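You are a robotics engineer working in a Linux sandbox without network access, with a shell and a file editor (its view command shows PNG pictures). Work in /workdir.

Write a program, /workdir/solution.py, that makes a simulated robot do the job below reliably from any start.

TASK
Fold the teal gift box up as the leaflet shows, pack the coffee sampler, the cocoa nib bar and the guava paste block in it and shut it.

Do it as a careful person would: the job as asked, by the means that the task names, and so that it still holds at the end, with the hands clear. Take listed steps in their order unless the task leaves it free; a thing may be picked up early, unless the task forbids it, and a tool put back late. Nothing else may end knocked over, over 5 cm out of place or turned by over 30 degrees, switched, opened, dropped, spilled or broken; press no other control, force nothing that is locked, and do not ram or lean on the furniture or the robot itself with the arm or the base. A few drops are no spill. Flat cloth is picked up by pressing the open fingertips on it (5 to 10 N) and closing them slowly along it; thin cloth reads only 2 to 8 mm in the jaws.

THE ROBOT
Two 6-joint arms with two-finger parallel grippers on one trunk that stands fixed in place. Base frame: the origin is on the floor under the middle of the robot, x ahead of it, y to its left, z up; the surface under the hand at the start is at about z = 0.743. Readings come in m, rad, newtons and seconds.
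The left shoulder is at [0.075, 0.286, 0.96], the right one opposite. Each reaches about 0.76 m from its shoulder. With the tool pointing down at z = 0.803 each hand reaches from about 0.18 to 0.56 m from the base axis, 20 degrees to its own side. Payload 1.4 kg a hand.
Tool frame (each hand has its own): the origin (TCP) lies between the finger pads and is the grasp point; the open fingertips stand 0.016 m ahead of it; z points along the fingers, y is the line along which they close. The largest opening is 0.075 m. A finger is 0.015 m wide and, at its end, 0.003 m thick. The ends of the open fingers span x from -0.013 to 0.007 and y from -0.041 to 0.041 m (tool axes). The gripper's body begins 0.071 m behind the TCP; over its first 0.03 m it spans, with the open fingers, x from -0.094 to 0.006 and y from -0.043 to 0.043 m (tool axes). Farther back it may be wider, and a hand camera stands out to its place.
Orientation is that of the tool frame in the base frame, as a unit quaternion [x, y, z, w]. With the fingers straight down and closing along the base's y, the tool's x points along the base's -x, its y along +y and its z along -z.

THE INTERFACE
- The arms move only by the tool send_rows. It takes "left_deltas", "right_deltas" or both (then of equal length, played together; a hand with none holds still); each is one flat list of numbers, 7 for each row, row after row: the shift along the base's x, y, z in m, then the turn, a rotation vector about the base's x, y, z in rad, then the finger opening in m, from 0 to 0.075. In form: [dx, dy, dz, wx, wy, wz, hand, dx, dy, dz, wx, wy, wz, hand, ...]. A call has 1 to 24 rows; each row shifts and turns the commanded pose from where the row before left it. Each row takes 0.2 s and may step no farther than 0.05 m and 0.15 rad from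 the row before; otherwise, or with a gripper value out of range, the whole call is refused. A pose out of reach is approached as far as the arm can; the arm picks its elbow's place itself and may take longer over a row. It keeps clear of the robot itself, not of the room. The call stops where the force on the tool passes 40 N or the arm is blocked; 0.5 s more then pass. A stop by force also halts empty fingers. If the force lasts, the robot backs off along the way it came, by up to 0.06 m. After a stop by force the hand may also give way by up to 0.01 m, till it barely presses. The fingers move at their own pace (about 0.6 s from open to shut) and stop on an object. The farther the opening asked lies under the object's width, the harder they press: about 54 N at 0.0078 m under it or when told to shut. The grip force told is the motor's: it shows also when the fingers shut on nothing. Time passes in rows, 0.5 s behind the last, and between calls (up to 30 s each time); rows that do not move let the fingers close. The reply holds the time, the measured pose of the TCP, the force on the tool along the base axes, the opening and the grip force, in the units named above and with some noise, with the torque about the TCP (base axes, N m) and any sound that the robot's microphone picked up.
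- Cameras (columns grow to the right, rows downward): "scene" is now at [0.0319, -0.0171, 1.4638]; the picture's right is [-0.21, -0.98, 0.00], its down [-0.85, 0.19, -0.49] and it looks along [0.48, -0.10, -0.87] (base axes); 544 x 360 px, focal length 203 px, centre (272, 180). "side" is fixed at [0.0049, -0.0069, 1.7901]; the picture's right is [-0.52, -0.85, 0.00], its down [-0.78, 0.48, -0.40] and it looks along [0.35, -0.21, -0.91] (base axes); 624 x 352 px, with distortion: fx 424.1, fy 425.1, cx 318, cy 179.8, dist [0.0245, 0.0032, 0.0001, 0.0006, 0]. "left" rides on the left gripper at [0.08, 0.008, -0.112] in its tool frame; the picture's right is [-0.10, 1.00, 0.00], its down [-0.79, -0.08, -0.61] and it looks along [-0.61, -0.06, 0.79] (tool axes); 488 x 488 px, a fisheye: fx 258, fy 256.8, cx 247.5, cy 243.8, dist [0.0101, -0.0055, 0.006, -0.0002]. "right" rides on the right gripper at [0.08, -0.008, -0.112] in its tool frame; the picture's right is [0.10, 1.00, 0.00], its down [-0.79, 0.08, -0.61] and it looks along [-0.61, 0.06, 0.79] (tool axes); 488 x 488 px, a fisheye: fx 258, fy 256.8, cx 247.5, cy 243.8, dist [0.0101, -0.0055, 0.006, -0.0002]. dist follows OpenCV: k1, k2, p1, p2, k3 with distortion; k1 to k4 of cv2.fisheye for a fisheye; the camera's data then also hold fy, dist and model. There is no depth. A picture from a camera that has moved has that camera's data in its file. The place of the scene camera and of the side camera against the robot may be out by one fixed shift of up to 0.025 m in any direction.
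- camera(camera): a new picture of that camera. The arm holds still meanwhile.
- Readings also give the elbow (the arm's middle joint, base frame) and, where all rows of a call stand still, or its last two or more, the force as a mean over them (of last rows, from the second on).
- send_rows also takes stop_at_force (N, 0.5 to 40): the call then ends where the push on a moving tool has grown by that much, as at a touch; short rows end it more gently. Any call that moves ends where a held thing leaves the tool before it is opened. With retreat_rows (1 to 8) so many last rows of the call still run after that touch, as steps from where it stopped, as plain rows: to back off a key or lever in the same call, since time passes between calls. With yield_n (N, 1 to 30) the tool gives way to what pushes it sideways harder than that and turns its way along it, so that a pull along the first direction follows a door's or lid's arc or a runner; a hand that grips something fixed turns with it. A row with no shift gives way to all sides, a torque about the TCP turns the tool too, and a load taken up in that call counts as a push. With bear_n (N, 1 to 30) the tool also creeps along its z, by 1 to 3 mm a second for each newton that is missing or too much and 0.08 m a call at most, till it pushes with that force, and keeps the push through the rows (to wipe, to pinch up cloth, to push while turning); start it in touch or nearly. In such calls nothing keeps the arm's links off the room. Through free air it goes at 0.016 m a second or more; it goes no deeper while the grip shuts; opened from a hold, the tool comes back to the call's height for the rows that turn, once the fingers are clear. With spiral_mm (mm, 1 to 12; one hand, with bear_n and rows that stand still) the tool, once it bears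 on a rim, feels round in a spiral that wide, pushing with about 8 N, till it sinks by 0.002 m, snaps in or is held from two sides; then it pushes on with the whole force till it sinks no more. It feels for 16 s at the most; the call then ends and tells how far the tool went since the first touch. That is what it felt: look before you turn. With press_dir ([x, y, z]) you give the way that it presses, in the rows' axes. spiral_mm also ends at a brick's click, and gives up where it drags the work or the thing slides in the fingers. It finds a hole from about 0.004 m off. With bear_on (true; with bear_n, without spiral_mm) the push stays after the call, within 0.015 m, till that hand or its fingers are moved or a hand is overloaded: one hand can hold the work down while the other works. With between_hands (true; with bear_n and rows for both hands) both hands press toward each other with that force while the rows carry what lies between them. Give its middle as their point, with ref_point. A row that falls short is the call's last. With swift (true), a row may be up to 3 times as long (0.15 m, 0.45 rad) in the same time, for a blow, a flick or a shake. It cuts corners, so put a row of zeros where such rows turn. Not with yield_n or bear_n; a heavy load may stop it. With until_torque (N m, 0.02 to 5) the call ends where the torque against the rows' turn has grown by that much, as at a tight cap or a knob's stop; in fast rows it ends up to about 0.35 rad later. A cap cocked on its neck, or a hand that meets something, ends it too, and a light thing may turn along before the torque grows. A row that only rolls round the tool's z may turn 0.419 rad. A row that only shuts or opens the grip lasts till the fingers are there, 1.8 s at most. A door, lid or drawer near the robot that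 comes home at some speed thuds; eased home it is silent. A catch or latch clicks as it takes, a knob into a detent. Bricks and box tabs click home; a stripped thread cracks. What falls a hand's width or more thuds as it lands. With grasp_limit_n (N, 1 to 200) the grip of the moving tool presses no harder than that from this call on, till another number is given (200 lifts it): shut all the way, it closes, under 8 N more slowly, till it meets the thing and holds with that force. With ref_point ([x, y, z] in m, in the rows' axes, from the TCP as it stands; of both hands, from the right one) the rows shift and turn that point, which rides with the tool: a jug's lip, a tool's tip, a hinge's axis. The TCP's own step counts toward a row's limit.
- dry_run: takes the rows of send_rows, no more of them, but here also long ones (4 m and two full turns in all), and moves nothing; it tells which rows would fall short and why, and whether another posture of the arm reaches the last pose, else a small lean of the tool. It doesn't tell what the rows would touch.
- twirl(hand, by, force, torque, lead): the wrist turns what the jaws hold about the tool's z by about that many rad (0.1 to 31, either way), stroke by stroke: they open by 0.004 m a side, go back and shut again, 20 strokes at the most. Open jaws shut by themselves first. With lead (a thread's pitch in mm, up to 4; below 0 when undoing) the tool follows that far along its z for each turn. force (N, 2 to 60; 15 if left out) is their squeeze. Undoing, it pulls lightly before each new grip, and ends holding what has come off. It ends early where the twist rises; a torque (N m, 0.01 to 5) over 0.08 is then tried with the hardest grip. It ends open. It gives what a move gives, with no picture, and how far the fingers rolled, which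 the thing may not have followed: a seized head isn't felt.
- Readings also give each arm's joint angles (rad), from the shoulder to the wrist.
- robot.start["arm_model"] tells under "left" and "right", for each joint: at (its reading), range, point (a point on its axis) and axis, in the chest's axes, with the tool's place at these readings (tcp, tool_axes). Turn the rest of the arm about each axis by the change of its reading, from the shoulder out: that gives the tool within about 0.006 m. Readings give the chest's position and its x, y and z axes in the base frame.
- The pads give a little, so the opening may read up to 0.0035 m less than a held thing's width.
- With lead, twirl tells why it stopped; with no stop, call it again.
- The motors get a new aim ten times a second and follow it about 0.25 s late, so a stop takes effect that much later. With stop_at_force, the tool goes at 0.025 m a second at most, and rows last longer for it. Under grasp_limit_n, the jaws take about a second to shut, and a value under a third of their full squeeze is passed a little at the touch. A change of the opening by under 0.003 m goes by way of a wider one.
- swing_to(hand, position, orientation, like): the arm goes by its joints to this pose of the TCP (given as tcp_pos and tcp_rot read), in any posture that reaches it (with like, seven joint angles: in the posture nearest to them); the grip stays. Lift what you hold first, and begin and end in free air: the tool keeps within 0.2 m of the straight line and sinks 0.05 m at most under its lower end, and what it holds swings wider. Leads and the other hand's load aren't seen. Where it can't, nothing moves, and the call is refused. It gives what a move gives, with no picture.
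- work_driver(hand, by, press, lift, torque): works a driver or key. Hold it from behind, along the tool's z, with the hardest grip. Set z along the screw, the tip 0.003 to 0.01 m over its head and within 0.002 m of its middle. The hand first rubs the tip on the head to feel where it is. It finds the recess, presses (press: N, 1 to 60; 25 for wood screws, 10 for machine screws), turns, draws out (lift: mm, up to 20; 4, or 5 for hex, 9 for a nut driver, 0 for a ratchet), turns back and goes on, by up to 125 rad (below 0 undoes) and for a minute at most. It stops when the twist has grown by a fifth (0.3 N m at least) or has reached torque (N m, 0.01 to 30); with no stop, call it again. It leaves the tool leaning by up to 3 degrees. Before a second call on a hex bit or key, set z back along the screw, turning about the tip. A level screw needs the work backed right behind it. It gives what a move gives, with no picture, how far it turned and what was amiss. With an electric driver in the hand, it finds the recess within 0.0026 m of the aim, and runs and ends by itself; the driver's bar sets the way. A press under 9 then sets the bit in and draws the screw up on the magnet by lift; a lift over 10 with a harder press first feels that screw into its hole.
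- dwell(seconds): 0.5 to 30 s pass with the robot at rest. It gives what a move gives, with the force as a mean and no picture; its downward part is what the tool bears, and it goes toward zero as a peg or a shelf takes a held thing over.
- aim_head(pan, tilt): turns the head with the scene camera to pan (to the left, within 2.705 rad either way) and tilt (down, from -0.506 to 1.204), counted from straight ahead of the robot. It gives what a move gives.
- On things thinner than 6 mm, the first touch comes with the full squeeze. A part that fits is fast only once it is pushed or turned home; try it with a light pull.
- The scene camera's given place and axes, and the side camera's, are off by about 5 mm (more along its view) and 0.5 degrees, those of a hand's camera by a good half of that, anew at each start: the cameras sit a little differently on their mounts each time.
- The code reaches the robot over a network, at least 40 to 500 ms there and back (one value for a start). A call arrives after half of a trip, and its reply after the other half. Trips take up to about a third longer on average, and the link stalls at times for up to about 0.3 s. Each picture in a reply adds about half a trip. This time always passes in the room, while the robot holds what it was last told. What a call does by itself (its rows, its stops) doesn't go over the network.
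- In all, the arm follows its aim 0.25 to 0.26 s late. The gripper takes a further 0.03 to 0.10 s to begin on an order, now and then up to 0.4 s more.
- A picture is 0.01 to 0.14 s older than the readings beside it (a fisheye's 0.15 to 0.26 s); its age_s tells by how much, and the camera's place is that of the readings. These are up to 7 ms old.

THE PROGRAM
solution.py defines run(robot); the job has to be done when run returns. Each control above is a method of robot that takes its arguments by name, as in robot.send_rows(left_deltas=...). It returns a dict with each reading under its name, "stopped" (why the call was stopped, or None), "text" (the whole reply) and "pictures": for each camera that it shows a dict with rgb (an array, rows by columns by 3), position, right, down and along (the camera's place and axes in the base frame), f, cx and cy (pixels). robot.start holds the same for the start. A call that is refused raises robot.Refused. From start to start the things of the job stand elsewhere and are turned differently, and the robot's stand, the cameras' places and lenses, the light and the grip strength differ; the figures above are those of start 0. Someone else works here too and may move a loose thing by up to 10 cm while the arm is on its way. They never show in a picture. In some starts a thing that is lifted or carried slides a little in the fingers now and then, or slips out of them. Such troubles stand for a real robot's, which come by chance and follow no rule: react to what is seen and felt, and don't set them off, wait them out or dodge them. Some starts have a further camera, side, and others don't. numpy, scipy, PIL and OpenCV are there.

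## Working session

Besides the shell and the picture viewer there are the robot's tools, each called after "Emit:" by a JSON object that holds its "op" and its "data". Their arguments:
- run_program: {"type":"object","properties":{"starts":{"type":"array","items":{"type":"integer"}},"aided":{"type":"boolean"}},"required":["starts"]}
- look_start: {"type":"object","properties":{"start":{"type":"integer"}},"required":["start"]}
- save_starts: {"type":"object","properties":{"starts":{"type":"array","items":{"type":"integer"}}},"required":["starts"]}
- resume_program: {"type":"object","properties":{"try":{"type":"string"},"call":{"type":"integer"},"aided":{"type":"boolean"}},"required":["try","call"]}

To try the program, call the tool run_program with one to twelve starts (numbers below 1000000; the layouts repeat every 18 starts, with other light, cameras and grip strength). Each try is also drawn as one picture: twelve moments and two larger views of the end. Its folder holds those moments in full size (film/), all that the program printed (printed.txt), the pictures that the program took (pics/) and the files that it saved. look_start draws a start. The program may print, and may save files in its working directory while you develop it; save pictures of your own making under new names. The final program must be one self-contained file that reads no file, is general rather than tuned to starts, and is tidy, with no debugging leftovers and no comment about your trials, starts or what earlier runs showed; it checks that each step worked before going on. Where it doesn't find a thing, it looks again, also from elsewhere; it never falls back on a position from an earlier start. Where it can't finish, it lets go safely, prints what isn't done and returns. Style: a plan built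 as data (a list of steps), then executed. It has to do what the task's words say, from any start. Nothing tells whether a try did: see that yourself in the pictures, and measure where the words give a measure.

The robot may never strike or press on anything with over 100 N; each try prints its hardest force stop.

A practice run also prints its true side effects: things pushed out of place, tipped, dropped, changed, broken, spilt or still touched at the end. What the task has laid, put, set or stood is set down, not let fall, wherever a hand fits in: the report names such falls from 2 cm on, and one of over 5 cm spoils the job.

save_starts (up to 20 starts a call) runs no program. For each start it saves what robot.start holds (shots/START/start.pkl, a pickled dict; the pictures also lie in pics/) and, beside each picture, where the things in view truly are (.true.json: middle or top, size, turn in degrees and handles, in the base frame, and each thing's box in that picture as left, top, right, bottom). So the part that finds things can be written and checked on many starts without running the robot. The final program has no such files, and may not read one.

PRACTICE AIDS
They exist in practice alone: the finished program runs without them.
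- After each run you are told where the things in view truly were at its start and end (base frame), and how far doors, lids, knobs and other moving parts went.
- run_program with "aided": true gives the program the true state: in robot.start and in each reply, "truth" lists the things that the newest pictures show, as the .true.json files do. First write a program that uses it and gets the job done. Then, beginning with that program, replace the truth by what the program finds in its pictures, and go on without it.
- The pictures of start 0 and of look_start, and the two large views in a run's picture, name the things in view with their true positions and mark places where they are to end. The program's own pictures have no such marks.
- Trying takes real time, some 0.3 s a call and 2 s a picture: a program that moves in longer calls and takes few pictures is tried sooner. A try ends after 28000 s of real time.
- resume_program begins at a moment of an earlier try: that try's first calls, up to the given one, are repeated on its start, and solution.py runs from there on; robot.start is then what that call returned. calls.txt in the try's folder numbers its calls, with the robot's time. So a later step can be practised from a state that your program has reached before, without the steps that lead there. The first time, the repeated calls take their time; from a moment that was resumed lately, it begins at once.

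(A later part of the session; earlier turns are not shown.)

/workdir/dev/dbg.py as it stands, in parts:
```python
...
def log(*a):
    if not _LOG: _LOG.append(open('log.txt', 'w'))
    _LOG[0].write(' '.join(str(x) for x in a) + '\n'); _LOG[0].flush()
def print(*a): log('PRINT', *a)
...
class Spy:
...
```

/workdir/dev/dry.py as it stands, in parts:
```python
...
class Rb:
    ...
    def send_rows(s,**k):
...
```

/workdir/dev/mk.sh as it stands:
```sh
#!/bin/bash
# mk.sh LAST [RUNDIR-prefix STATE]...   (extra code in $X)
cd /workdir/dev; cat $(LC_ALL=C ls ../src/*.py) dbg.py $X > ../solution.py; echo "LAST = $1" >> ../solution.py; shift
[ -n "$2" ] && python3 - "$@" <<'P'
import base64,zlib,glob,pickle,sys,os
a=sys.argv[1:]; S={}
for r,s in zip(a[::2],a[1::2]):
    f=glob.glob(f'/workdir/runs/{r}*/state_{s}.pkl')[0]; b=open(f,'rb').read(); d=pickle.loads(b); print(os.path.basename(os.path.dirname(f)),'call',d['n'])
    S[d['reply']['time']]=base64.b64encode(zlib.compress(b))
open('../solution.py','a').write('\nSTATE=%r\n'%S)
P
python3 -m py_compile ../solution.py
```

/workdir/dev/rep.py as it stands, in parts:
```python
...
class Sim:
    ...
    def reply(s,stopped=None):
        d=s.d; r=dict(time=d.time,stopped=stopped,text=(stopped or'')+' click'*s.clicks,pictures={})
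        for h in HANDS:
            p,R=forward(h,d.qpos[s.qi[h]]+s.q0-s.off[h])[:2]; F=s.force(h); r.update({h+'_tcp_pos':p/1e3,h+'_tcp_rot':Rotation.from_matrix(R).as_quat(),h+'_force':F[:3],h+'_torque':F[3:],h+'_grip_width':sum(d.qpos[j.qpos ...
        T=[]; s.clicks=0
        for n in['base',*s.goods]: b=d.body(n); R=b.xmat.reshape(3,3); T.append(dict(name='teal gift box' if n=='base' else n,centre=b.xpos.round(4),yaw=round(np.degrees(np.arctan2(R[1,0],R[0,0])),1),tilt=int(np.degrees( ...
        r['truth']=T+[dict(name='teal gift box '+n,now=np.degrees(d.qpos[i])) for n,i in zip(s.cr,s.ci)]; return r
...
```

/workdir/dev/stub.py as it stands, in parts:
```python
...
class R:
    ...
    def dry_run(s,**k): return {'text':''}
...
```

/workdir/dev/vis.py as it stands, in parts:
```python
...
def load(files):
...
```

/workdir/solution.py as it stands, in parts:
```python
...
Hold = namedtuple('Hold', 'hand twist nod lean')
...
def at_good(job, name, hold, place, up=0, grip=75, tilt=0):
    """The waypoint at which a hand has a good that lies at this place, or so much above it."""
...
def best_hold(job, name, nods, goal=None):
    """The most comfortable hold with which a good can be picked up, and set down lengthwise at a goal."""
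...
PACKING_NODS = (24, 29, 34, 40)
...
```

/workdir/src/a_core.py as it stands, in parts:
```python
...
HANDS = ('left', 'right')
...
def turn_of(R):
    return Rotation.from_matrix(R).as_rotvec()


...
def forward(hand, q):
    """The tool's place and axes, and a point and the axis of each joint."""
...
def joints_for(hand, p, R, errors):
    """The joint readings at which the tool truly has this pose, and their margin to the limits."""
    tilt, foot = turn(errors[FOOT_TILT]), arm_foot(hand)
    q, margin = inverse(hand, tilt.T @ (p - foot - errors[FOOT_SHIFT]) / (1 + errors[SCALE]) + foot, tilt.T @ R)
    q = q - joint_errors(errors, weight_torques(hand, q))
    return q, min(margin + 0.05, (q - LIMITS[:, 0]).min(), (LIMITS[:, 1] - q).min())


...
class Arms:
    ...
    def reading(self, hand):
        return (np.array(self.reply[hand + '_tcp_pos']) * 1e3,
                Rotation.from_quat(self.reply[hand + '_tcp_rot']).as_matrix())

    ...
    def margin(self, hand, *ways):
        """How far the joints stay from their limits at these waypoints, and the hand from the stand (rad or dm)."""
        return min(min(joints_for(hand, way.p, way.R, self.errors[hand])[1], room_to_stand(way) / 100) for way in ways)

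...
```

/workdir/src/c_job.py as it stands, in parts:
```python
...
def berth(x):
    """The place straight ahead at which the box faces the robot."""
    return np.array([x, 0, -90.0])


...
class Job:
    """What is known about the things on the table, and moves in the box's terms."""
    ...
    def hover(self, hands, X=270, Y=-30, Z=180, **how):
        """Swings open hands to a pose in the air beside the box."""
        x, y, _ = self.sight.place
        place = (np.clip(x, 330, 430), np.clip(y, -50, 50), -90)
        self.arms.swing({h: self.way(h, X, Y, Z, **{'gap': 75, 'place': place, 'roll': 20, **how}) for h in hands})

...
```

```bash
cd /workdir/runs; for s in 36 38 39; do echo "######## $s"; awk '/^== 11a/,/^== 16a/' 071_start$s/log.txt | cut -c1-200 | grep -v '^PRINT' | head -${N:-66}; done
```

```text
######## 36
== 11a fold the back wall up call 254 t=518
  259 land r[116  54   1] g75 F[ 1 -4 16] box[325  -8 -92] tilt9 z0.755 back=15 RBE=7
  260 shut 69 r[115  59   0] g63 F[ 0  2 18] box[326  -8 -91] 
  261 risen 52 r[115  58   3] g56 F[-1  4  9] box[318  -8 -90] back=70
  263 take 60 l[131  74  35] g2 F[-4 -1  1] box[319  -8 -91] back=61
  269 both r[133  61  45] g2 F[1 1 1] box[323  -9 -92] tilt1 z0.746 RBE=-0
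  271 over r[133  25  33] g3 F[ 2 -1 12] box[402  -2 -91] tilt3 z0.747 LBE=-3 LW=3
 look (506, 0.91, 2146) [409.  -1. -91.] err[-0.7  1.  -0.4] back=81 lid=2 LFE=-0(-6) RFE=1(-6) RO=-1(0)
== 12a fold the left back ear in call 279 t=584
  286 back top l[113  25  34] g0 F[-1  8 -6] box[407  -1 -91] back=80 front=79 LBE=71
  295 back top l[55 51 24] g0 F[1 0 3] box[407  -1 -91] back=67 LBE=156
 look (602, 0.9, 2456) [410.  -1. -91.] err[-1.2 -0.3 -0.3] front=83(79) back=66(67) LFE=-6(-6) LBE=93(91) RFE=-6(-6)
== 13a fold the right back ear in call 304 t=646
  311 back top r[113  34  43] g0 F[-1 -4  1] box[414  -7 -91] back=75 LBE=91 RBE=78
  320 back top r[58 49 32] g0 F[-1  1  1] box[414  -7 -91] back=70 RBE=146
 look (624, 0.93, 2427) [418.  -6. -91.] err[-0.2  1.  -0.3] RBE=88(84)
== 14a fold the left front ear in call 329 t=707
  335 front wall r[ 42 -67  39] g2 F[ 3 -3  0] box[413  -7 -91] front=82 RBE=84
  342 front top l[ 60 -41  20] g0 F[ 2  4 -2] box[413  -7 -92] LFE=156
 look (595, 0.92, 2398) [418.  -6. -91.] err[ 0.6 -0.5  0.3] front=87(84) LFE=93(90)
== 15a fold the right front ear in call 351 t=761
  359 front wall l[ 40 -61  40] g2 F[-2 -2  1] box[416  -6 -92] front=86 LFE=90
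  366 front top r[ 59 -47  20] g0 F[ 0  3 -3] box[417  -5 -91] front=82 RFE=171
 look (598, 0.91, 2380) [419.  -5. -92.] err[-0.2  1.4  0.2] RFE=103(101)
== 16a crease the left side flap call 375 t=816
######## 38
== 11a fold the back wall up call 307 t=641
  311 land r[117  54  -1] g75 F[ 2 -4 14] box[316  -3 -90] tilt9 z0.754 back=16 RBE=4
  312 shut 69 r[116  58  -2] g64 F[ 0  0 16] box[316  -3 -89] 
  313 risen 52 r[115  57   3] g55 F[0 5 9] box[309  -2 -89] back=69
  315 take 60 l[133  76  40] g3 F[-2  0  1] box[311  -1 -91] back=64
  321 both r[133  60  42] g2 F[0 1 2] box[312  -4 -90] tilt1 z0.747 RBE=1
  323 over r[134  25  32] g4 F[ 5 -1 14] box[398  -1 -91] tilt3 z0.747 RBE=-2
 look (537, 0.92, 2121) [405.  -3. -90.] err[-2.6  0.7 -0.1] front=84 back=79 lid=1 RO=0(0)
== 12a fold the left back ear in call 331 t=706
  338 back top l[114  26  37] g0 F[ 0 -9  4] box[403  -2 -90] back=76 front=79 LBE=70 RBE=2
  347 back top l[56 47 30] g0 F[1 0 2] box[403  -2 -90] back=62 LBE=145 LFE=-3
 look (599, 0.91, 2229) [408.  -4. -90.] err[ 0.2 -0.6  0.1] back=63(64) LBE=89(85)
== 13a fold the right back ear in call 356 t=768
  362 back top r[114  37  41] g0 F[ 3  0 -2] box[404  -3 -90] back=74 LBE=84 RBE=66
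  371 back top r[59 52 30] g0 F[-3  4 -4] box[404  -3 -90] back=69 RBE=152
 look (611, 0.92, 2195) [409.  -4. -90.] err[0.4 0.9 0.2] back=68(68) RBE=91(88)
== 14a fold the left front ear in call 380 t=828
  387 front wall r[ 41 -67  39] g2 F[ 2 -2  1] box[404  -3 -90] front=82 RBE=88
  394 front top l[ 60 -46  21] g0 F[2 2 0] box[404  -3 -90] LFE=163
 look (590, 0.91, 2153) [409.  -5. -90.] err[ 0.8 -0.3 -0.3] front=87(84) LFE=96(94)
== 15a fold the right front ear in call 403 t=882
  411 front wall l[ 41 -62  40] g2 F[-1 -1  1] box[405  -3 -90] front=87 LFE=94
  418 front top r[ 60 -45  21] g0 F[-3  6 -3] box[405  -2 -90] front=83 RFE=167
 look (594, 0.91, 2142) [409.  -3. -90.] err[ 0.3  1.3 -0. ] RFE=94(98)
== 16a crease the left side flap call 427 t=938
######## 39
== 11a fold the back wall up call 254 t=583
  259 land r[116  53   1] g75 F[ 1 -2 16] box[323  -3 -91] tilt12 z0.758 back=19 RBE=3
  260 shut 69 r[115  62  -1] g59 F[ 0  0 16] box[324  -4 -90] tilt1 z0.746 RFE=-1
  261 risen 52 r[113  58   3] g55 F[-1  4  7] box[319  -4 -90] back=71
  263 take 60 l[132  79  39] g3 F[-3  2  0] box[322  -3 -92] back=66
  269 both r[132  62  45] g32 F[1 2 1] box[310 -13 -89] tilt2 z0.747 back=80 LBE=-3 LW=6 RW=-8
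  !271 t=630 stopped in row 11 (right hand): the held thing left the tool; the commanded pose is now the measured one
  272 over r[135  28  32] g3 F[ 3  2 10] box[410  -6 -90] tilt2 z0.746 LFE=-1 LW=1 RBE=-1 RW=-0
 look (566, 0.92, 2406) [408.  -4. -90.] err[-3.1  0.2 -0.6] front=83 back=79 lid=3 RO=1(0)
== 12a fold the left back ear in call 280 t=656
  287 back top l[114  27  38] g0 F[ 1 -5  1] box[414  -1 -90] back=74 front=79 LBE=73
  296 back top l[57 49 31] g0 F[ 1  1 -2] box[414  -1 -90] back=60 LBE=143
 look (597, 0.92, 2572) [413.  -2. -90.] err[-0.8 -1.1 -0.5] back=63(63) LBE=86(84)
== 13a fold the right back ear in call 305 t=724
  312 back top r[113  37  46] g0 F[-1 -6  1] box[414  -1 -90] back=67 LBE=84 RBE=69
  319 back top r[57 47 28] g0 F[-4  5 -4] box[414  -1 -90] back=64 RBE=149
 look (608, 0.93, 2545) [413.  -0. -90.] err[-0.8  0.6 -0.5] RBE=90(87)
== 14a fold the left front ear in call 328 t=788
  335 front wall r[ 41 -66  40] g2 F[ 1 -4  1] box[413  -1 -91] front=84 RBE=87
  342 front top l[ 60 -44  20] g0 F[ 2  5 -2] box[415  -3 -91] LFE=164
 look (592, 0.91, 2493) [414.  -4. -91.] err[-1.  -1.  -0.8] front=88(85) LFE=95(95)
== 15a fold the right front ear in call 351 t=848
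  357 front wall l[ 41 -62  39] g2 F[-3 -3  1] box[415  -3 -91] front=89 LFE=95
  364 front top r[ 59 -51  21] g0 F[-1  0 -4] box[416  -2 -91] front=84 RFE=171
 look (576, 0.91, 2491) [413.  -2. -91.] err[-0.7  0.7 -0.5] RFE=97(101)
== 16a crease the left side flap call 373 t=908
```

```bash
cd /workdir/runs; cat > ../dev/sync.py <<'E'
import pickle,sys,glob,numpy as np,os
from scipy.spatial.transform import Rotation
np.set_printoptions(precision=0,suppress=True)
for d in sys.argv[1:]:
    S=sorted((pickle.load(open(f,'rb'))|{'f':f} for f in glob.glob(d+'/state_*.pkl')),key=lambda s:s['n'])
    print(d)
    for s in S:
        if s['index']<int(os.environ.get('FROM',16)): continue
        out=[]
        for h in ('left','right'):
            p,R=s['sent'][h]; m=np.array(s['reply'][h+'_tcp_pos'])*1e3; Q=Rotation.from_quat(s['reply'][h+'_tcp_rot']).as_matrix()
            out.append(f"{h[0]} {m-p} {np.degrees(Rotation.from_matrix(Q@R.T).as_rotvec())}")
        print('  ',s['f'].split('_')[-1][:-4],s['n'],*out)
E
python3 ../dev/sync.py 071_start37 071_start38 071_start39 071_start44 071_start49; grep -n "stopped in row" 071_start{37,44,49}/log.txt | cut -c1-160
```

```text
071_start37
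   16a 410 l [ 0. -2. -1.] [-0. -1. -1.] r [-2.  1.  1.] [-0. -0.  1.]
   17a 434 l [-0. -2. -1.] [-0. -0. -1.] r [-1.  2.  0.] [-0. -0.  1.]
   18a 457 l [ 1. -2. -1.] [-0. -0. -1.] r [-0.  1.  2.] [ 0. -0.  1.]
   18b 509 l [-6. -3. -5.] [-0.  1. -1.] r [-7.  1. -7.] [-0.  2.  1.]
   18c 572 l [-8. -4. -4.] [-0.  1. -1.] r [-7.  1. -7.] [-0.  1.  1.]
071_start38
   16a 427 l [-2. -4.  0.] [-0. -0. -1.] r [-1.  2. -1.] [ 0. -0.  1.]
   17a 449 l [-2. -4.  1.] [-0. -0. -1.] r [-1.  3.  1.] [ 0. -1.  1.]
   18a 470 l [-3. -3.  0.] [-0.  0. -1.] r [-1.  3. -0.] [ 1. -1.  1.]
   18b 533 l [-2. -4. -0.] [-0. -0. -1.] r [-1.  4. -0.] [ 1. -0.  1.]
   18c 583 l [-4. -2.  1.] [-0. -0. -1.] r [-36. -16. -38.] [-4.  8.  5.]
071_start39
   16a 373 l [-1. -2.  1.] [-1. -0. -0.] r [-5.  5. -4.] [ 2. -0. -1.]
   17a 395 l [-0. -2.  1.] [-1. -0. -0.] r [-6.  5. -6.] [ 2.  0. -1.]
   18a 416 l [ 1. -2.  1.] [-1. -0. -0.] r [-5.  5. -5.] [ 2. -0. -1.]
   18b 469 l [-52.   7. -41.] [ 3. 11. -5.] r [ 1. 13.  7.] [ 3. -0.  1.]
   18c 541 l [-12.  -7.  -5.] [-1.  3. -1.] r [-10. -25. -21.] [-6.  1.  2.]
071_start44
   16a 380 l [ 4. -4. -7.] [ 1. -1. -1.] r [-2.  2.  1.] [ 0. -0.  1.]
   17a 405 l [ 4. -5. -8.] [ 1. -1. -1.] r [-2.  1.  3.] [ 0. -1.  1.]
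   18a 430 l [ 3. -5. -7.] [ 1. -1. -2.] r [-3.  2.  2.] [ 0. -1.  1.]
   19a 481 l [ 4. -4. -8.] [ 1. -1. -2.] r [-3.  2.  3.] [ 0. -0.  1.]
   19b 517 l [ -2. -13.   4.] [-2.  0. -1.] r [-2.  2. -1.] [ 1. -0.  1.]
   20a 574 l [-1. -3. -0.] [-0. -0. -1.] r [-1.  1. -2.] [0. 0. 1.]
   21a 603 l [-2. -3.  0.] [-0. -0. -1.] r [-3.  1. -1.] [1. 0. 1.]
   22a 631 l [-1. -2. -2.] [-0. -0. -1.] r [-2.  1.  0.] [0. 0. 1.]
   23a 658 l [-1. -1. -1.] [-0. -0. -1.] r [ 0.  1. -1.] [0. 0. 1.]
   24a 703 l [-3. -1. -1.] [-0. -0. -1.] r [-1.  1. -2.] [1. 1. 1.]
   25a 717 l [-2. -1. -1.] [-0. -0. -1.] r [-2.  0. -2.] [0. 0. 1.]
   25b 740 l [-3. -2. -1.] [-0. -0. -1.] r [-2.  1. -3.] [1. 0. 1.]
   25c 772 l [-2. -1. -1.] [-0. -0. -1.] r [-1.  2. -2.] [0. 0. 1.]
071_start49
   16a 529 l [ 3. -4. -7.] [ 1. -1. -1.] r [-2.  5.  1.] [ 1. -0.  1.]
   17a 554 l [ 4. -5. -8.] [ 1. -1. -2.] r [-2.  6.  1.] [ 0. -0.  1.]
   18a 580 l [ 5. -5. -9.] [ 1. -1. -1.] r [-3.  4. -0.] [ 0. -0.  1.]
   19a 627 l [ 3. -4. -8.] [ 1. -1. -2.] r [-1.  5.  1.] [ 0. -0.  0.]
   20a 677 l [ 4. -5. -7.] [ 1. -1. -1.] r [-0.  5. -0.] [ 0. -0.  1.]
   21a 708 l [ 3. -5. -7.] [ 1. -1. -2.] r [-0.  6.  0.] [ 0. -0.  1.]
   22a 743 l [ 3. -4. -8.] [ 1. -1. -2.] r [-3.  7. -2.] [ 1. -0.  0.]
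   23a 773 l [ 2. -4. -6.] [ 1. -1. -1.] r [-2.  7. -1.] [ 1. -0.  1.]
   23b 820 l [ 3. -3. -7.] [ 1. -1. -2.] r [-1.  6. -1.] [ 1. -0.  1.]
   23c 868 l [ 3. -4. -8.] [ 1. -1. -2.] r [-2.  5. -2.] [1. 0. 1.]
   24a 900 l [ 4. -3. -7.] [ 1. -1. -2.] r [-1.  5. -2.] [1. 0. 1.]
   25a 914 l [ 4. -6. -7.] [ 1. -1. -2.] r [-3.  6. -2.] [ 1. -0.  1.]
   26a 947 l [ 4. -4. -9.] [ 1. -1. -2.] r [ 1.  6. -2.] [1. 0. 1.]
   26b 993 l [-2. -3. -1.] [-0. -0. -1.] r [-7. -4. -7.] [1. 1. 0.]
   26c 1102 l [-51.  27. -39.] [-4. 11.  7.] r [-0.  2.  1.] [ 0. -0.  0.]
   26d 1202 l [ 2. -3.  6.] [-0. -2. -2.] r [ 1. -2. -0.] [0. 0. 0.]
071_start37/log.txt:155:  !491 t=1024 stopped in row 3 (right hand): the force on the tool passed its limit at 40 N (the readings are from after the
071_start37/log.txt:156:PRINT   trouble: stopped in row 3 (right hand): the force on the tool passed its limit at 40 N (the readings are from after the stop); t
071_start37/log.txt:157:TROUBLE Trouble('stopped in row 3 (right hand): the force on the tool passed its limit at 40 N (the readings ['side_wall:1405', 'press_h
071_start44/log.txt:82:  !214 t=394 stopped in row 1 (left hand): the held thing left the tool; the commanded pose is now the measured one
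071_start44/log.txt:146:  !499 t=968 stopped in row 4 (left hand): the force on the tool passed its limit at 40 N (the readings are from after the 
071_start44/log.txt:147:PRINT   trouble: stopped in row 4 (left hand): the force on the tool passed its limit at 40 N (the readings are from after the stop); th
071_start44/log.txt:148:TROUBLE Trouble('stopped in row 4 (left hand): the force on the tool passed its limit at 40 N (the readings  ['side_wall:1405', 'press_h
071_start44/log.txt:161:  !552 t=1059 stopped in row 4 (left hand): the held thing left the tool; the commanded pose is now the measured one
071_start49/log.txt:121:  !366 t=749 stopped in row 1 (left hand): the held thing left the tool; the commanded pose is now the measured one
071_start49/log.txt:257:  !977 t=2109 stopped in row 1 (right hand): the held thing left the tool; the commanded pose is now the measured one
```

```bash
cd /workdir/dev; python3 - <<'E'
import pickle
d=pickle.load(open('../runs/071_start44/state_19b.pkl','rb')); print([k for k in d['reply']]); print(d['reply']['text'])
E
cat > /tmp/x_sync.py <<'E'
def run(robot):
    spy = Spy(robot); j = Job(spy); spy.job = j; a = j.arms
    def show(tag):
        log(tag, *[f"{h[0]} {a.reading(h)[0] - a.sent[h][0]} {np.degrees(turn_of(a.reading(h)[1] @ a.sent[h][1].T))}" for h in HANDS], a.reply['time'])
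    j.sight.place[:] = berth(400)
    j.hover(HANDS, 300, -20, 170); show('hover')
    j.hover(HANDS, 165, -10, 170, lean=25, roll=80); j.hover(HANDS, 300, -20, 170); show('hover')
    a.reply = spy.send_rows(left_deltas=[0.02, 0, -0.02, 0, 0.1, 0, 0.075], right_deltas=[0.003, 0.005, -0.006, 0, 0.02, 0, 0.075]); show('off')
    for h in HANDS:
        p, R = a.sent[h]
        a.reply = spy.swing_to(hand=h, position=list(p / 1e3), orientation=list(Rotation.from_matrix(R).as_quat()), like=a.reply[h + '_joint angles'] if h + '_joint angles' in a.reply else a.reply[h + '_joint_angles'])
        log(a.reply['text'])
    show('swung')
    j.hover(HANDS, 165, -10, 170, lean=25, roll=80); j.hover(HANDS, 300, -20, 170); show('hover')
    for h in HANDS:
        p, R = a.sent[h]
        a.reply = spy.swing_to(hand=h, position=list(p / 1e3), orientation=list(Rotation.from_matrix(R).as_quat()))
    show('swung')
    j.hover(HANDS, 165, -10, 170, lean=25, roll=80); j.hover(HANDS, 300, -20, 170); show('hover')
E
X=/tmp/x_sync.py ./mk.sh 26 && echo ok
```

```text
['stopped', 'text', 'time', 'left_tcp_pos', 'left_tcp_rot', 'left_force', 'left_torque', 'left_grip_width', 'left_grip_force', 'left_joint angles', 'left_elbow', 'right_tcp_pos', 'right_tcp_rot', 'right_force', 'right_torque', 'right_grip_width', 'right_grip_force', 'right_joint angles', 'right_elbow', 'chest position', 'chest axes', 'head pan, tilt', 'truth', 'arm_model', "left joints allow a turn about the tool's z of", "right joints allow a turn about the tool's z of", 'taken', 'left_mean force', 'right_mean force', 'stopped in row 1 (left hand)', 'heard', 'stops so far', 'stopped in row 4 (left hand)']
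taken
ok
```

Emit:
{"op": "run_program", "data": {"starts": [0], "aided": true}}

```text
start 0: the program ran to its end; ended at 25 s after 12 calls; force stops 0; side effects: none; picture: runs/072_start0/film.png
truly, at the start (base frame, m): teal gift box middle [0.292, -0.061, 0.744], turned -117.0 degrees; coffee sampler middle [0.227, 0.172, 0.753], turned 57.0 degrees; teal gift box inside top [0.295, -0.063, 0.746], turned -117.0 degrees; cocoa nib bar middle [0.474, 0.234, 0.751], turned -112.0 degrees; guava paste block middle [0.447, -0.566, 0.751], turned -110.0 degrees; teal gift box right back ear middle [0.318, -0.212, 0.744], turned to 0.0 degrees (shut 90.0, open 0.0); teal gift box right lid wing middle [0.408, -0.245, 0.744], turned to 0.0 degrees (shut 90.0, open 0.0); teal gift box right outer wall middle [0.232, -0.177, 0.744], turned to 0.0 degrees (shut 90.0, open 0.0); teal gift box right wall top middle [0.216, -0.209, 0.744], turned to 0.0 degrees (shut 90.0, open 0.0); teal gift box back wall middle [0.376, -0.104, 0.744], turned to -0.0 degrees (shut 90.0, open 0.0); teal gift box right inner wall middle [0.2, -0.241, 0.744], turned to 0.0 degrees (shut 90.0, open 0.0); teal gift box lid middle [0.458, -0.146, 0.744], turned to -0.0 degrees (shut 90.0, open 0.0); teal gift box left front ear middle [0.265, 0.09, 0.744], turned to -0.0 degrees (shut 90.0, open 0.0); teal gift box left outer wall middle [0.352, 0.056, 0.744], turned to 0.0 degrees (shut 90.0, open 0.0); teal gift box right front ear middle [0.153, -0.128, 0.744], turned to -0.0 degrees (shut 90.0, open 0.0); teal gift box front wall middle [0.208, -0.018, 0.744], turned to 0.0 degrees (shut 90.0, open 0.0)
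truly, at the end (base frame, m): teal gift box middle [0.292, -0.061, 0.744], turned -117.0 degrees; coffee sampler middle [0.227, 0.172, 0.753], turned 57.0 degrees; teal gift box inside top [0.295, -0.063, 0.746], turned -117.0 degrees; cocoa nib bar middle [0.474, 0.234, 0.751], turned -112.0 degrees; guava paste block middle [0.447, -0.566, 0.751], turned -110.0 degrees; teal gift box right lid wing middle [0.408, -0.245, 0.744], turned to 0.0 degrees (shut 90.0, open 0.0); teal gift box right back ear middle [0.318, -0.212, 0.744], turned to 0.0 degrees (shut 90.0, open 0.0); teal gift box lid middle [0.458, -0.146, 0.744], turned to -0.0 degrees (shut 90.0, open 0.0); teal gift box left inner wall middle [0.384, 0.119, 0.744], turned to 0.0 degrees (shut 90.0, open 0.0); teal gift box right wall top middle [0.216, -0.209, 0.744], turned to 0.0 degrees (shut 90.0, open 0.0); teal gift box right inner wall middle [0.2, -0.241, 0.744], turned to 0.0 degrees (shut 90.0, open 0.0); teal gift box tuck flap middle [0.537, -0.186, 0.744], turned to -0.0 degrees (shut 90.0, open 0.0); teal gift box right outer wall middle [0.232, -0.177, 0.744], turned to 0.0 degrees (shut 90.0, open 0.0); teal gift box back wall middle [0.376, -0.104, 0.744], turned to -0.0 degrees (shut 90.0, open 0.0); teal gift box left wall top middle [0.368, 0.088, 0.744], turned to 0.0 degrees (shut 90.0, open 0.0); teal gift box left front ear middle [0.265, 0.09, 0.744], turned to -0.0 degrees (shut 90.0, open 0.0)
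truly, parts that move: teal gift box right back ear turns from 90 (shut) to 0 (open) degrees: 0 at the start, 0 to 0 on the way, 0 at the end; teal gift box right lid wing turns from 90 (shut) to 0 (open) degrees: 0 at the start, 0 to 0 on the way, 0 at the end; teal gift box right outer wall turns from 90 (shut) to 0 (open) degrees: 0 at the start, 0 to 0 on the way, 0 at the end; teal gift box right wall top turns from 90 (shut) to 0 (open) degrees: 0 at the start, 0 to 0 on the way, 0 at the end; teal gift box back wall turns from 90 (shut) to 0 (open) degrees: -0 at the start, -0 to -0 on the way, -0 at the end; teal gift box right inner wall turns from 90 (shut) to 0 (open) degrees: 0 at the start, 0 to 0 on the way, 0 at the end; teal gift box lid turns from 90 (shut) to 0 (open) degrees: -0 at the start, -0 to -0 on the way, -0 at the end; teal gift box left front ear turns from 90 (shut) to 0 (open) degrees: -0 at the start, -0 to -0 on the way, -0 at the end
```

```bash
cd /workdir/runs; grep -vE '^(left_|right_|chest|head|left j|right j|time|stops)' 072_start0/log.txt | cut -c1-200
```

```text
hover l [ 1.7 -0.7  6.7] [-0.2 -0.9  0.3] r [-5.4  2.7  1. ] [ 0.1  0.6 -0.1] 2.2
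hover l [-1.5 -1.6  1.5] [-0.6 -0.6 -0.6] r [-1.4  1.8  0. ] [ 0.6 -0.2  0.7] 8.4
off l [ 18.4  -2.3 -19.1] [-0.2  5.4 -0.6] r [ 0.8  3.7 -6. ] [0.5 1.1 0.4] 9.2
swung l [ 0.5 -1.4 -1.9] [-0.3  0.8 -0.6] r [ 1.6  1.3 -4.2] [0.3 0.5 0. ] 11.0
hover l [-1.  -2.9  0.5] [-0.3 -0.6 -0.9] r [-1.4  2.2  0.1] [ 0.2 -0.2  0.5] 17.2
swung l [-1.  -2.8  0.5] [-0.4 -0.5 -0.9] r [-0.8  2.5  0.2] [ 0.2 -0.2  0.5] 18.8
hover l [-1.5 -2.3  0.5] [-0.4 -0.5 -1. ] r [-1.7  1.6  0.3] [ 0.5 -0.3  0.7] 25.1
```

```bash
cd /workdir/runs; for s in 36 44 49; do echo "######## $s"; awk '/^== 23a/,/^== 26c/' 071_start$s/log.txt | cut -c1-190 | grep -v '^PRINT' | head -${N:-60}; done
```

```text
######## 36
== 23a fold the tuck call 608 t=1236
-- bring [347.   0. -90.]
  617 front wall l[ 41 -61  41] g2 F[-3 -4  0] box[418  -4 -91] 
 look (391, 0.88, 1115) [350.   3. -90.] err[ 0.9  1.7 -0. ] RT=90(82) RI=90(98)
  630 lid l[ 58  69 143] g2 F[-3  3  8] box[345   1 -90] LW=-1
  642 top r[ 22  35 164] g0 F[-2  2  4] box[345  -1 -91] tuck=127
 look (392, 0.85, 1218) [349.   0. -90.] err[0.4 0.2 0.3] tuck=72(75) RT=90(82) RI=90(98)
== 24a start the wings call 654 t=1331
  660 top r[ 89  37 108] g2 F[ 8 -1  3] box[352  -1 -91] LW=85 RW=84
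 look (374, 0.84, 1190) [354.   0. -91.] err[-0.   1.1  0.3] LW=48(48) RW=49(48) RT=90(82) RI=90(98)
== 25a fold the wings in call 668 t=1367
  677 top r[ 53  49 133] g17 F[ 2 -4  2] box[347   3 -92] LW=158 RW=157 tuck=75
 look (362, 0.86, 1198) [352.   3. -92.] err[ 0.2 -0.2 -0.4] LW=97(95) RW=98(94) RT=90(82) RI=90(98)
== 26a shut the lid call 686 t=1414
-- bring [378.   0. -90.]
  693 front wall l[ 41 -60  41] g3 F[-3 -2  1] box[350   2 -93] back=87 LW=95
 look (357, 0.84, 1201) [377.   0. -91.] err[0.5 0.9 0.3] RT=90(82) RI=90(98)
  704 nipped r[  4  45 159] g29 F[ 4 -7  0] box[371  -2 -91] RW=93 tuck=141
  705 lid15 [-2.  2.  2.] r[  2  15 156] g31 F[-2 10  1] box[356  -1 -91] lid=6 tuck=139
  706 lid30 [-1.  2. -6.] r[  2  -8 148] g31 F[-4  9  3] box[355   0 -91] back=91 lid=13
  707 lid45 [-6. -1. -7.] r[ -1 -20 128] g31 F[-1  4  4] box[355   0 -91] lid=24 tuck=146
  708 lid58 [ 3. -2.  1.] r[ -2 -39  99] g31 F[0 4 5] box[355   0 -91] lid=47
  709 lid68 [ 4. -1.  2.] r[ -1 -43  80] g31 F[0 0 6] box[354   0 -91] lid=62
  710 lid73 [4. 1. 4.] r[  1 -44  69] g31 F[ 3 -1  8] box[355   0 -91] lid=71
  712 low [ 8.  4. 11.] r[  0 -41  72] g31 F[ 1 -2  0] box[356   0 -91] tuck=150
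 look (106, 0.85, 488) [356.   0. -93.] err[-3.7  0.  -1.7] lid=76(68) tuck=140(145) RT=90(82) RI=90(98)
  717 landed l[ 61 -20  99] g0 F[0 2 6] box[359  -1 -87] tuck=147
  718 loose l[ 65 -29  85] g0 F[1 3 5] box[357   4 -84] lid=79 tuck=133
  719 gone l[ 70 -37  78] g0 F[ 0 -1  2] box[357   7 -81] lid=84 tuck=96
  720 pressed l[ 73 -43  64] g0 F[-2 -2 14] box[356   8 -80] lid=91 tuck=91
 look (267, 0.86, 1037) [360.   9. -80.] err[ 0.2  1.7 -0.5] lid=90(90) tuck=87(90) RT=90(82) RI=90(98)
FINISHED
end t= 1502.2
######## 44
== 23a fold the tuck call 658 t=1206
-- bring [347.   0. -90.]
  664 front wall r[ 41 -60  39] g2 F[ 2 -3  2] box[429  -9 -93] 
 look (353, 0.89, 1074) [347.  -1. -90.] err[ 0.1 -0.2 -0.8] 
  679 lid l[ 58  70 144] g2 F[-1 -1  6] box[359  -2 -91] LW=-2
  691 top r[ 18  37 165] g0 F[-4  3  4] box[359  -5 -92] tilt1 z0.747 tuck=127
 look (367, 0.88, 1137) [350.  -3. -91.] err[-0.1  0.7 -0.4] tuck=73(76)
== 24a start the wings call 703 t=1291
  709 top r[ 87  40 110] g2 F[ 4  0 -1] box[373  -5 -92] LW=85 RW=84
 look (353, 0.88, 1130) [359.  -3. -91.] err[-1.1  0.8 -0.4] LW=48(48) RW=50(47)
== 25a fold the wings in call 717 t=1326
  731 top r[ 56  48 132] g17 F[ 1 -1  3] box[374  37 -95] back=88 LW=165 lid=4 RW=66 tuck=75
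 look (337, 0.87, 1180) [ 363.   42. -100.] err[ 0.1 -1.2 -0.6] LW=80(78) RW=56(53)
== 25b fold the wings in call 740 t=1373
-- bring [347.   0. -90.]
  745 front wall r[ 41 -62  40] g2 F[ 5 -1  2] box[ 374   43 -100] lid=-1 RW=53
 look (352, 0.89, 1162) [343.   4. -90.] err[-0.9 -0.8 -0.1] 
  763 top r[ 56  51 135] g17 F[ 3 -3  1] box[361  26 -83] RW=96
 look (347, 0.89, 1152) [356.  43. -93.] err[-1.7 -0.3 -0.6] LW=84(82)
== 25c fold the wings in call 772 t=1438
-- bring [347.   0. -90.]
  777 front wall r[ 41 -61  39] g2 F[ 4 -3  0] box[368  43 -93] RW=54
 look (339, 0.88, 1174) [342.   2. -89.] err[-0.5 -0.9 -0.5] 
  794 top r[ 56  50 134] g17 F[ 3 -3  1] box[355  31 -91] RW=101
 look (352, 0.89, 1189) [345.  43. -98.] err[-1.6 -1.4 -0.1] 
EXC Trouble('it did not work in 3 tries') ['perform:1687']
end t= 1501.3
######## 49
== 23a fold the tuck call 773 t=1648
-- bring [347.   0. -90.]
  781 front wall r[ 42 -61  40] g3 F[0 1 0] box[431 -11 -92] 
 look (370, 0.89, 876) [351.  -1. -91.] err[ 0.7 -0.7 -0.3] RT=90(82) RI=90(97)
  796 lid l[ 58  64 146] g33 F[0 1 1] box[355   1 -94] LW=-7
  808 top r[ 29  45 159] g0 F[10  2  2] box[ 333   10 -107] LW=12 lid=3 tuck=48
 look (343, 0.87, 1040) [343.  -6. -95.] err[ 0.5 -1.5  0.2] tuck=41(26) LW=3(5) RT=90(82) RI=90(97)
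== 23b fold the tuck call 820 t=1752
-- bring [347.   0. -90.]
  829 front wall l[ 41 -61  39] g2 F[ 0  3 -1] box[341  -6 -95] tilt1 z0.745 LW=5 lid=0
 look (344, 0.87, 1003) [345.   1. -90.] err[ 0.9 -0.3  0.8] tuck=40(26) RT=90(82) RI=90(97)
  844 lid l[ 59  63 144] g2 F[ 1 -2  4] box[343   0 -91] LW=2 tuck=26
  856 top r[ 35  14 145] g0 F[  8 -12  -3] box[352  -2 -92] tilt1 z0.747 tuck=120
 look (357, 0.89, 945) [355.  -1. -91.] err[-0.3 -0.8 -0.3] tuck=56(57) RT=90(82) RI=90(97)
== 23c fold the tuck call 868 t=1856
  876 lid l[ 56  60 145] g2 F[0 0 3] box[352  -3 -92] tuck=58
  888 top r[ 18  23 162] g0 F[ 0 -1  2] box[353  -2 -94] tuck=132
 look (402, 0.9, 1083) [356.  -4. -93.] err[ 0.5 -1.3 -0.1] tuck=74(77) RT=90(82) RI=90(97)
== 24a start the wings call 900 t=1930
  906 top r[ 85  29 107] g2 F[ 9 -1  3] box[359   1 -95] LW=89 RW=81
 look (381, 0.86, 1138) [358.   0. -96.] err[ 0.7 -0.6  0.6] LW=53(51) RW=46(46) RT=90(82) RI=90(97)
== 25a fold the wings in call 914 t=1969
-- bring [347.   0. -90.]
  921 front wall l[ 43 -61  40] g3 F[0 1 0] box[356   0 -95] LW=51
 look (374, 0.86, 1152) [350.   0. -89.] err[ 0.4 -0.2  0.4] RT=90(82) RI=90(97)
  938 top r[ 55  44 131] g17 F[ 3 -4  3] box[345   5 -89] LW=158 RW=156 tuck=77
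 look (379, 0.88, 1172) [348.   6. -90.] err[ 0.7 -0.5  0.4] LW=97(94) RW=95(93) RT=90(82) RI=90(97)
== 26a shut the lid call 947 t=2047
-- bring [378.   0. -90.]
  954 front wall l[ 42 -61  40] g2 F[2 1 1] box[347   6 -90] tilt1 z0.745 LW=93
 look (368, 0.84, 1178) [378.  -0. -90.] err[0.4 0.2 0.7] RT=90(82) RI=90(97)
  970 nipped r[  5  37 161] g30 F[ 0 -2  2] box[376  -2 -90] RW=93 tuck=141
  971 lid15 [-7.  2.  1.] r[  2  18 157] g30 F[-2  9  1] box[376  -2 -90] lid=9
  972 lid30 [ 0. -2. -6.] r[ -2 -11 149] g30 F[-2  6  1] box[362   2 -88] lid=15
  973 lid45 [-3. -4. -8.] r[ -4 -25 129] g30 F[-2  4  5] box[362   2 -88] lid=28 tuck=145
  974 lid58 [ 3. -3.  1.] r[ -3 -41  98] g30 F[1 1 8] box[362   2 -88] lid=50
  975 lid68 [ 4. -1.  4.] r[ -1 -46  78] g30 F[-2  2  5] box[361   2 -88] lid=66 tuck=148
  976 lid73 [4. 0. 2.] r[  0 -47  72] g31 F[-2  1  4] box[362   1 -88] lid=71
  !977 t=2109 stopped in row 1 (right hand): the held thing left the tool; the commanded pose is now the measured one
  977 low [ 7. -4.  6.] r[ -5 -42  78] g33 F[-2  1  2] box[367   4 -88] lid=65 tuck=145
 look (96, 0.9, 466) [367.   5. -88.] err[-1.  -0.9  0.3] lid=83(64) tuck=140(142) RT=90(82) RI=90(97)
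  983 landed l[ 63 -34  82] g0 F[-5  1 11] box[374 -12 -82] lid=80 tuck=136
  984 loose l[ 68 -37  81] g0 F[-1  1  0] box[374 -12 -82] tuck=123
  985 gone l[ 71 -41  80] g0 F[0 0 0] box[359 -28 -82] lid=47 tuck=88
  986 pressed l[ 82 -56  43] g0 F[-2  1  1] box[370 -44 -83] lid=64
 look (238, 0.85, 1101) [364. -44. -82.] err[-4.4  0.7  0.1] front=84(90) lid=50(46) tuck=90(88) RT=90(82) RI=90(97)
== 26b shut the lid call 993 t=2148
-- bring [378.   0. -90.]
  1003 front wall r[ 34 -22  66] g0 F[ 3  1 14] box[399  22 -80] lid=45
TROUBLE Trouble('the hand missed the front wall') ['carry_by_front:1089']
  1003 exc l[346  34 169] g75 F[ 0 -3 -2] box[399  22 -80] 
  1004 exc r[ 34 -22  66] g0 F[ 3  1 14] box[399  22 -80] 
 look (260, 0.89, 933) [399.  22. -81.] err[-1.8 -3.8 -0.3] front=88(90) lid=46(45) LW=101(93) RT=90(81)
-- bring [378.   0. -90.]
  1031 front wall r[  57 -113    9] g0 F[ 2 -2  1] box[409  29 -78] tuck=96
TROUBLE Trouble('the hand missed the front wall') ['carry_by_front:1089']
  1031 exc l[241 -14 171] g75 F[ 0 -3  0] box[409  29 -78] 
  1032 exc r[  57 -113    9] g0 F[ 2 -2  1] box[409  29 -78] 
 look (301, 0.89, 1075) [411.  29. -79.] err[-0.2 -2.3 -0.1] LW=105(93) RT=90(81) RI=90(98)
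-- bring [378.   0. -90.]
```

```bash
cd /workdir/runs; grep -h "out of reach" 071_start*/log.txt | cut -c1-220 | head -20; grep -c "out of reach" 071_start*/log.txt | tr '\n' ' '; echo; awk '/^== 20a/,/^== 20c/' 071_start50/log.txt | cut -c1-200 | head -30; grep -h "^aside" 071_start*/log.txt | cut -c1-150
```

```text
  !571 t=1229 left hand out of reach, approached as far as the arm can: row 4 (row 4: the arm would meet the robot's body; s
  !717 t=1368 left hand out of reach, approached as far as the arm can: row 3 (row 3: the arm would meet the robot's body; s
  !718 t=1369 left hand out of reach, approached as far as the arm can: row 1 (row 1: the arm would meet the robot's body; s
  !719 t=1370 left hand out of reach, approached as far as the arm can: row 1 (row 1: the arm would meet the robot's body; s
  !757 t=1431 left hand out of reach, approached as far as the arm can: row 3 (row 3: the arm would meet the robot's body; s
  !758 t=1432 left hand out of reach, approached as far as the arm can: row 1 (row 1: the arm would meet the robot's body; s
  !759 t=1433 left hand out of reach, approached as far as the arm can: row 1 (row 1: the arm would meet the robot's body; s
  !798 t=1494 left hand out of reach, approached as far as the arm can: row 2 (row 2: the arm would meet the robot's body; s
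  !799 t=1495 left hand out of reach, approached as far as the arm can: row 1 (row 1: the arm would meet the robot's body; s
  !800 t=1496 left hand out of reach, approached as far as the arm can: row 1 (row 1: the arm would meet the robot's body; s
  !838 t=1556 left hand out of reach, approached as far as the arm can: row 3 (row 3: the arm would meet the robot's body; s
  !839 t=1557 left hand out of reach, approached as far as the arm can: row 1 (row 1: the arm would meet the robot's body; s
  !840 t=1558 left hand out of reach, approached as far as the arm can: row 1 (row 1: the arm would meet the robot's body; s
071_start36/log.txt:0 071_start37/log.txt:0 071_start38/log.txt:1 071_start39/log.txt:0 071_start41/log.txt:0 071_start44/log.txt:0 071_start46/log.txt:0 071_start47/log.txt:0 071_start48/log.txt:0 071_start49/log.txt:0 071_start50/log.txt:12 071_start51/log.txt:0 
== 20a pack the coffee sampler call 710 t=1354
  spot coffe 0.91 [234. 422.  39.] true[232 424  10  39]
  !717 t=1368 left hand out of reach, approached as far as the arm can: row 3 (row 3: the arm would meet the robot's body; s
  !718 t=1369 left hand out of reach, approached as far as the arm can: row 1 (row 1: the arm would meet the robot's body; s
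  !719 t=1370 left hand out of reach, approached as far as the arm can: row 1 (row 1: the arm would meet the robot's body; s
  719 grip l[ 423 -191   24] g46 F[ 2 -3  3] box[424  -9 -91] 
  726 over l[43 -1 79] g0 F[-2 -4 -2] box[424  -9 -91] LI=88 LT=92
  730 down l[45  4 14] g0 F[2 1 2] box[424  -9 -91] 
  spot coffe 0.51 [425. -14.  92.] true[232 424  10  39]
  spot coffe 0.54 [410. -29. 273.] true[232 424  10  39]
 look (310, 0.84, 1458) [420.  -8. -91.] err[-1.6  0.4  0.2] RT=90(81) RI=90(98)
== 20b pack the coffee sampler call 742 t=1402
survey [('coffe', 0.93, array([231., 421.,  39.]), 'true[232 424  10  39]')]
survey [('coffe', 0.93, array([231., 421.,  39.]), 'true[232 424  10  39]')]
  spot coffe 0.91 [233. 422.  39.] true[232 424  10  39]
  !757 t=1431 left hand out of reach, approached as far as the arm can: row 3 (row 3: the arm would meet the robot's body; s
  !758 t=1432 left hand out of reach, approached as far as the arm can: row 1 (row 1: the arm would meet the robot's body; s
  !759 t=1433 left hand out of reach, approached as far as the arm can: row 1 (row 1: the arm would meet the robot's body; s
  759 grip l[ 424 -192   28] g45 F[1 3 0] box[424  -9 -91] 
  766 over l[43 -1 78] g0 F[ 6  5 -1] box[424  -9 -91] 
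  772 down l[44  6 15] g0 F[ 0 -1  2] box[424  -9 -91] 
  spot coffe 0.51 [424. -12.  93.] true[232 424  10  39]
  spot coffe 0.55 [411. -30. 273.] true[232 424  10  39]
 look (327, 0.87, 1469) [420.  -8. -91.] err[-1.7  0.9  0.2] RT=90(81) RI=90(98)
== 20c pack the coffee sampler call 784 t=1466
aside Hold(hand='left', twist=180, nod=-20, lean=0) {'spot': (380, 375.0)}
aside Hold(hand='left', twist=0, nod=30, lean=0) {'spot': (500, 375.0)}
aside Hold(hand='left', twist=180, nod=20, lean=0) {'spot': (350, 375.0)}
aside Hold(hand='right', twist=180, nod=30, lean=0) {'spot': (410, -375.0)}
aside Hold(hand='left', twist=180, nod=30, lean=0) {'spot': (440, 375.0)}
aside Hold(hand='right', twist=0, nod=30, lean=0) {'spot': (470, -375.0)}
aside Hold(hand='left', twist=180, nod=-20, lean=0) {'spot': (380, 375.0)}
aside Hold(hand='left', twist=180, nod=30, lean=0) {'spot': (500, 375.0)}
aside Hold(hand='left', twist=180, nod=0, lean=0) {'spot': (350, 375.0)}
aside Hold(hand='left', twist=180, nod=30, lean=0) {'spot': (470, 375.0)}
aside Hold(hand='right', twist=180, nod=0, lean=0) {'spot': (320, -375.0)}
aside Hold(hand='right', twist=180, nod=0, lean=0) {'spot': (320, -375.0)}
aside Hold(hand='right', twist=180, nod=0, lean=0) {'spot': (320, -375.0)}
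aside Hold(hand='right', twist=180, nod=0, lean=0) {'spot': (320, -375.0)}
aside Hold(hand='left', twist=180, nod=0, lean=0) {'spot': (380, 375.0)}
aside Hold(hand='left', twist=0, nod=30, lean=0) {'spot': (530, 375.0)}
aside Hold(hand='right', twist=0, nod=-20, lean=8) {'spot': (320, -375.0)}
aside Hold(hand='right', twist=0, nod=0, lean=0) {'spot': (320, -375.0)}
aside Hold(hand='right', twist=0, nod=0, lean=0) {'spot': (320, -375.0)}
aside Hold(hand='right', twist=0, nod=0, lean=0) {'spot': (320, -375.0)}
aside Hold(hand='left', twist=0, nod=-30, lean=0) {'spot': (320, 375.0)}
aside Hold(hand='left', twist=0, nod=0, lean=0) {'spot': (320, 375.0)}
aside Hold(hand='left', twist=0, nod=0, lean=0) {'spot': (320, 375.0)}
aside Hold(hand='left', twist=0, nod=0, lean=0) {'spot': (320, 375.0)}
aside Hold(hand='left', twist=180, nod=-20, lean=0) {'spot': (320, 445.0)}
aside Hold(hand='left', twist=180, nod=0, lean=0) {'spot': (320, 445.0)}
aside Hold(hand='left', twist=180, nod=0, lean=0) {'spot': (320, 445.0)}
aside Hold(hand='left', twist=180, nod=0, lean=0) {'spot': (320, 445.0)}
aside Hold(hand='left', twist=180, nod=30, lean=0) {'spot': (410, 375.0)}
aside Hold(hand='left', twist=0, nod=30, lean=0) {'spot': (530, 375.0)}
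aside Hold(hand='right', twist=180, nod=30, lean=0) {'spot': (410, -375.0)}
aside Hold(hand='left', twist=180, nod=-20, lean=0) {'spot': (350, 410.0)}
aside Hold(hand='left', twist=180, nod=20, lean=0) {'spot': (350, 410.0)}
aside Hold(hand='right', twist=0, nod=30, lean=0) {'spot': (410, -375.0)}
aside Hold(hand='left', twist=180, nod=30, lean=0) {'spot': (410, 375.0)}
aside Hold(hand='left', twist=180, nod=30, lean=0) {'spot': (530, 375.0)}
aside Hold(hand='right', twist=0, nod=0, lean=0) {'spot': (320, -445.0)}
aside Hold(hand='right', twist=0, nod=0, lean=0) {'spot': (320, -445.0)}
aside Hold(hand='right', twist=0, nod=0, lean=0) {'spot': (320, -445.0)}
aside Hold(hand='right', twist=0, nod=0, lean=0) {'spot': (320, -445.0)}
```

```bash
cd /workdir; python3 - <<'E'
import json,glob
for s in range(18):
    T={}
    for f in glob.glob(f'shots/{s}/pics/*.true.json')+glob.glob(f'shots/{s}/*.true.json'):
        d=json.load(open(f)); d=d if isinstance(d,list) else d.get('things') or d.get('truth') or list(d.values())[0]
        for t in d: T[t['name']]=t
    print(s,[(n[:6],[round(c*1e3) for c in t.get('centre',t.get('middle'))[:2]],round(t.get('yaw',0))) for n,t in T.items() if not n.startswith('teal gift box ')])
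E
```

```text
0 [('teal g', [292, -61], -117), ('coffee', [227, 172], 57), ('cocoa ', [474, 234], -112), ('guava ', [447, -566], -110)]
1 [('teal g', [248, 86], -88), ('coffee', [475, 316], 89), ('cocoa ', [464, 450], -178), ('guava ', [450, -203], 27)]
2 [('teal g', [257, 12], -97), ('coffee', [327, 343], 140), ('cocoa ', [514, 262], 127), ('guava ', [522, -292], -103)]
3 [('teal g', [289, -123], -72), ('coffee', [252, 208], 72), ('cocoa ', [404, 147], 98), ('guava ', [321, -471], 154)]
4 [('teal g', [388, -40], -82), ('coffee', [506, 228], -143), ('cocoa ', [626, 323], -95), ('guava ', [291, -434], -54)]
5 [('teal g', [333, -39], -77), ('coffee', [297, 297], 82), ('cocoa ', [559, 209], 137), ('guava ', [296, -336], 175)]
6 [('teal g', [444, 65], -103), ('coffee', [434, 482], 49), ('cocoa ', [660, 333], 67), ('guava ', [334, -274], 5)]
7 [('teal g', [328, -130], -41), ('coffee', [276, 164], 15), ('cocoa ', [376, 218], -130), ('guava ', [316, -403], -129)]
8 [('teal g', [453, 60], -124), ('coffee', [321, 226], 84), ('cocoa ', [571, 402], -58), ('guava ', [509, -345], 114)]
9 [('teal g', [366, -4], -89), ('coffee', [400, 327], 143), ('cocoa ', [624, 332], 88), ('guava ', [538, -268], -2)]
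10 [('teal g', [294, -3], -106), ('coffee', [523, 189], -86), ('cocoa ', [396, 335], -76), ('guava ', [217, -305], -53)]
11 [('teal g', [263, -136], -122), ('coffee', [220, 160], -90), ('cocoa ', [485, 256], -20), ('guava ', [380, -412], 143)]
12 [('teal g', [356, 123], -124), ('coffee', [235, 320], 31), ('cocoa ', [405, 344], -47), ('guava ', [434, -264], 62)]
13 [('teal g', [537, -5], 125), ('coffee', [397, 261], 68), ('cocoa ', [570, 272], -86), ('guava ', [433, -356], 151)]
14 [('teal g', [488, 61], 73), ('coffee', [232, 424], 39), ('cocoa ', [242, 301], 61), ('guava ', [390, -302], -29)]
15 [('teal g', [304, -134], -95), ('coffee', [540, 139], 22), ('cocoa ', [482, 284], 160), ('guava ', [285, -430], -169)]
16 [('teal g', [420, -15], -81), ('coffee', [477, 285], -10), ('cocoa ', [613, 272], -118), ('guava ', [608, -264], -167)]
17 [('teal g', [423, -43], -76), ('coffee', [352, 271], 16), ('cocoa ', [508, 315], -70), ('guava ', [431, -333], 58)]
```

```bash
cd /workdir/dev; cat > /tmp/x_dry.py <<'E'
def run(robot):
    spy = Spy(robot); j = Job(spy); spy.job = j; a = j.arms
    j.sight.place[:] = berth(400)
    j.hover(HANDS, 300, -20, 170)
    def dry(hand, ways):
        (p, R), rows = a.sent[hand], []
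        for way in ways:
            p2, R2 = forward(hand, joints_for(hand, way.p, way.R, a.errors[hand])[0])[:2]
            rows += [*((p2 - p) / 1e3), *turn_of(R2 @ R.T), 0.075]; p, R = p2, R2
        return robot.dry_run(**{hand + '_deltas': [float(x) for x in rows]})
    name = 'coffee sampler'
    for place in ([232, 424, 39.], [227, 172, 57.], [217, -305, -53.], [220, 160, -90.], [235, 320, 31.], [242, 301, 61.], [380, 375, -90.], [380, -480, -90]):
        hand = 'left' if place[1] > 0 else 'right'
        j.goods[name] = np.array(place)
        log(place, best_hold(j, name, PACKING_NODS), best_hold(j, name, range(-30, 51, 10), (410, np.sign(place[1]) * 375)))
        for flip, nod in product((0, 180), (-30, -20, -10, 0, 10, 20, 30, 40)):
            hold = Hold(hand, flip, nod, 0); ways = [at_good(j, name, hold, place, up) for up in (100, 0)]
            m = a.margin(hand, *ways)
            if m > 0.03:
                r = dry(hand, ways)
                log('  ', flip, nod, round(m, 2), ways[1].p.round(), (ways[1].p + ways[1].R @ [-44, 0, -166]).round(), [k for k in r if k not in ('text',)][:4], r['text'][:200].replace('\n', ' | '))
E
X=/tmp/x_dry.py ./mk.sh 26 && echo ok
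```

```text
ok
```

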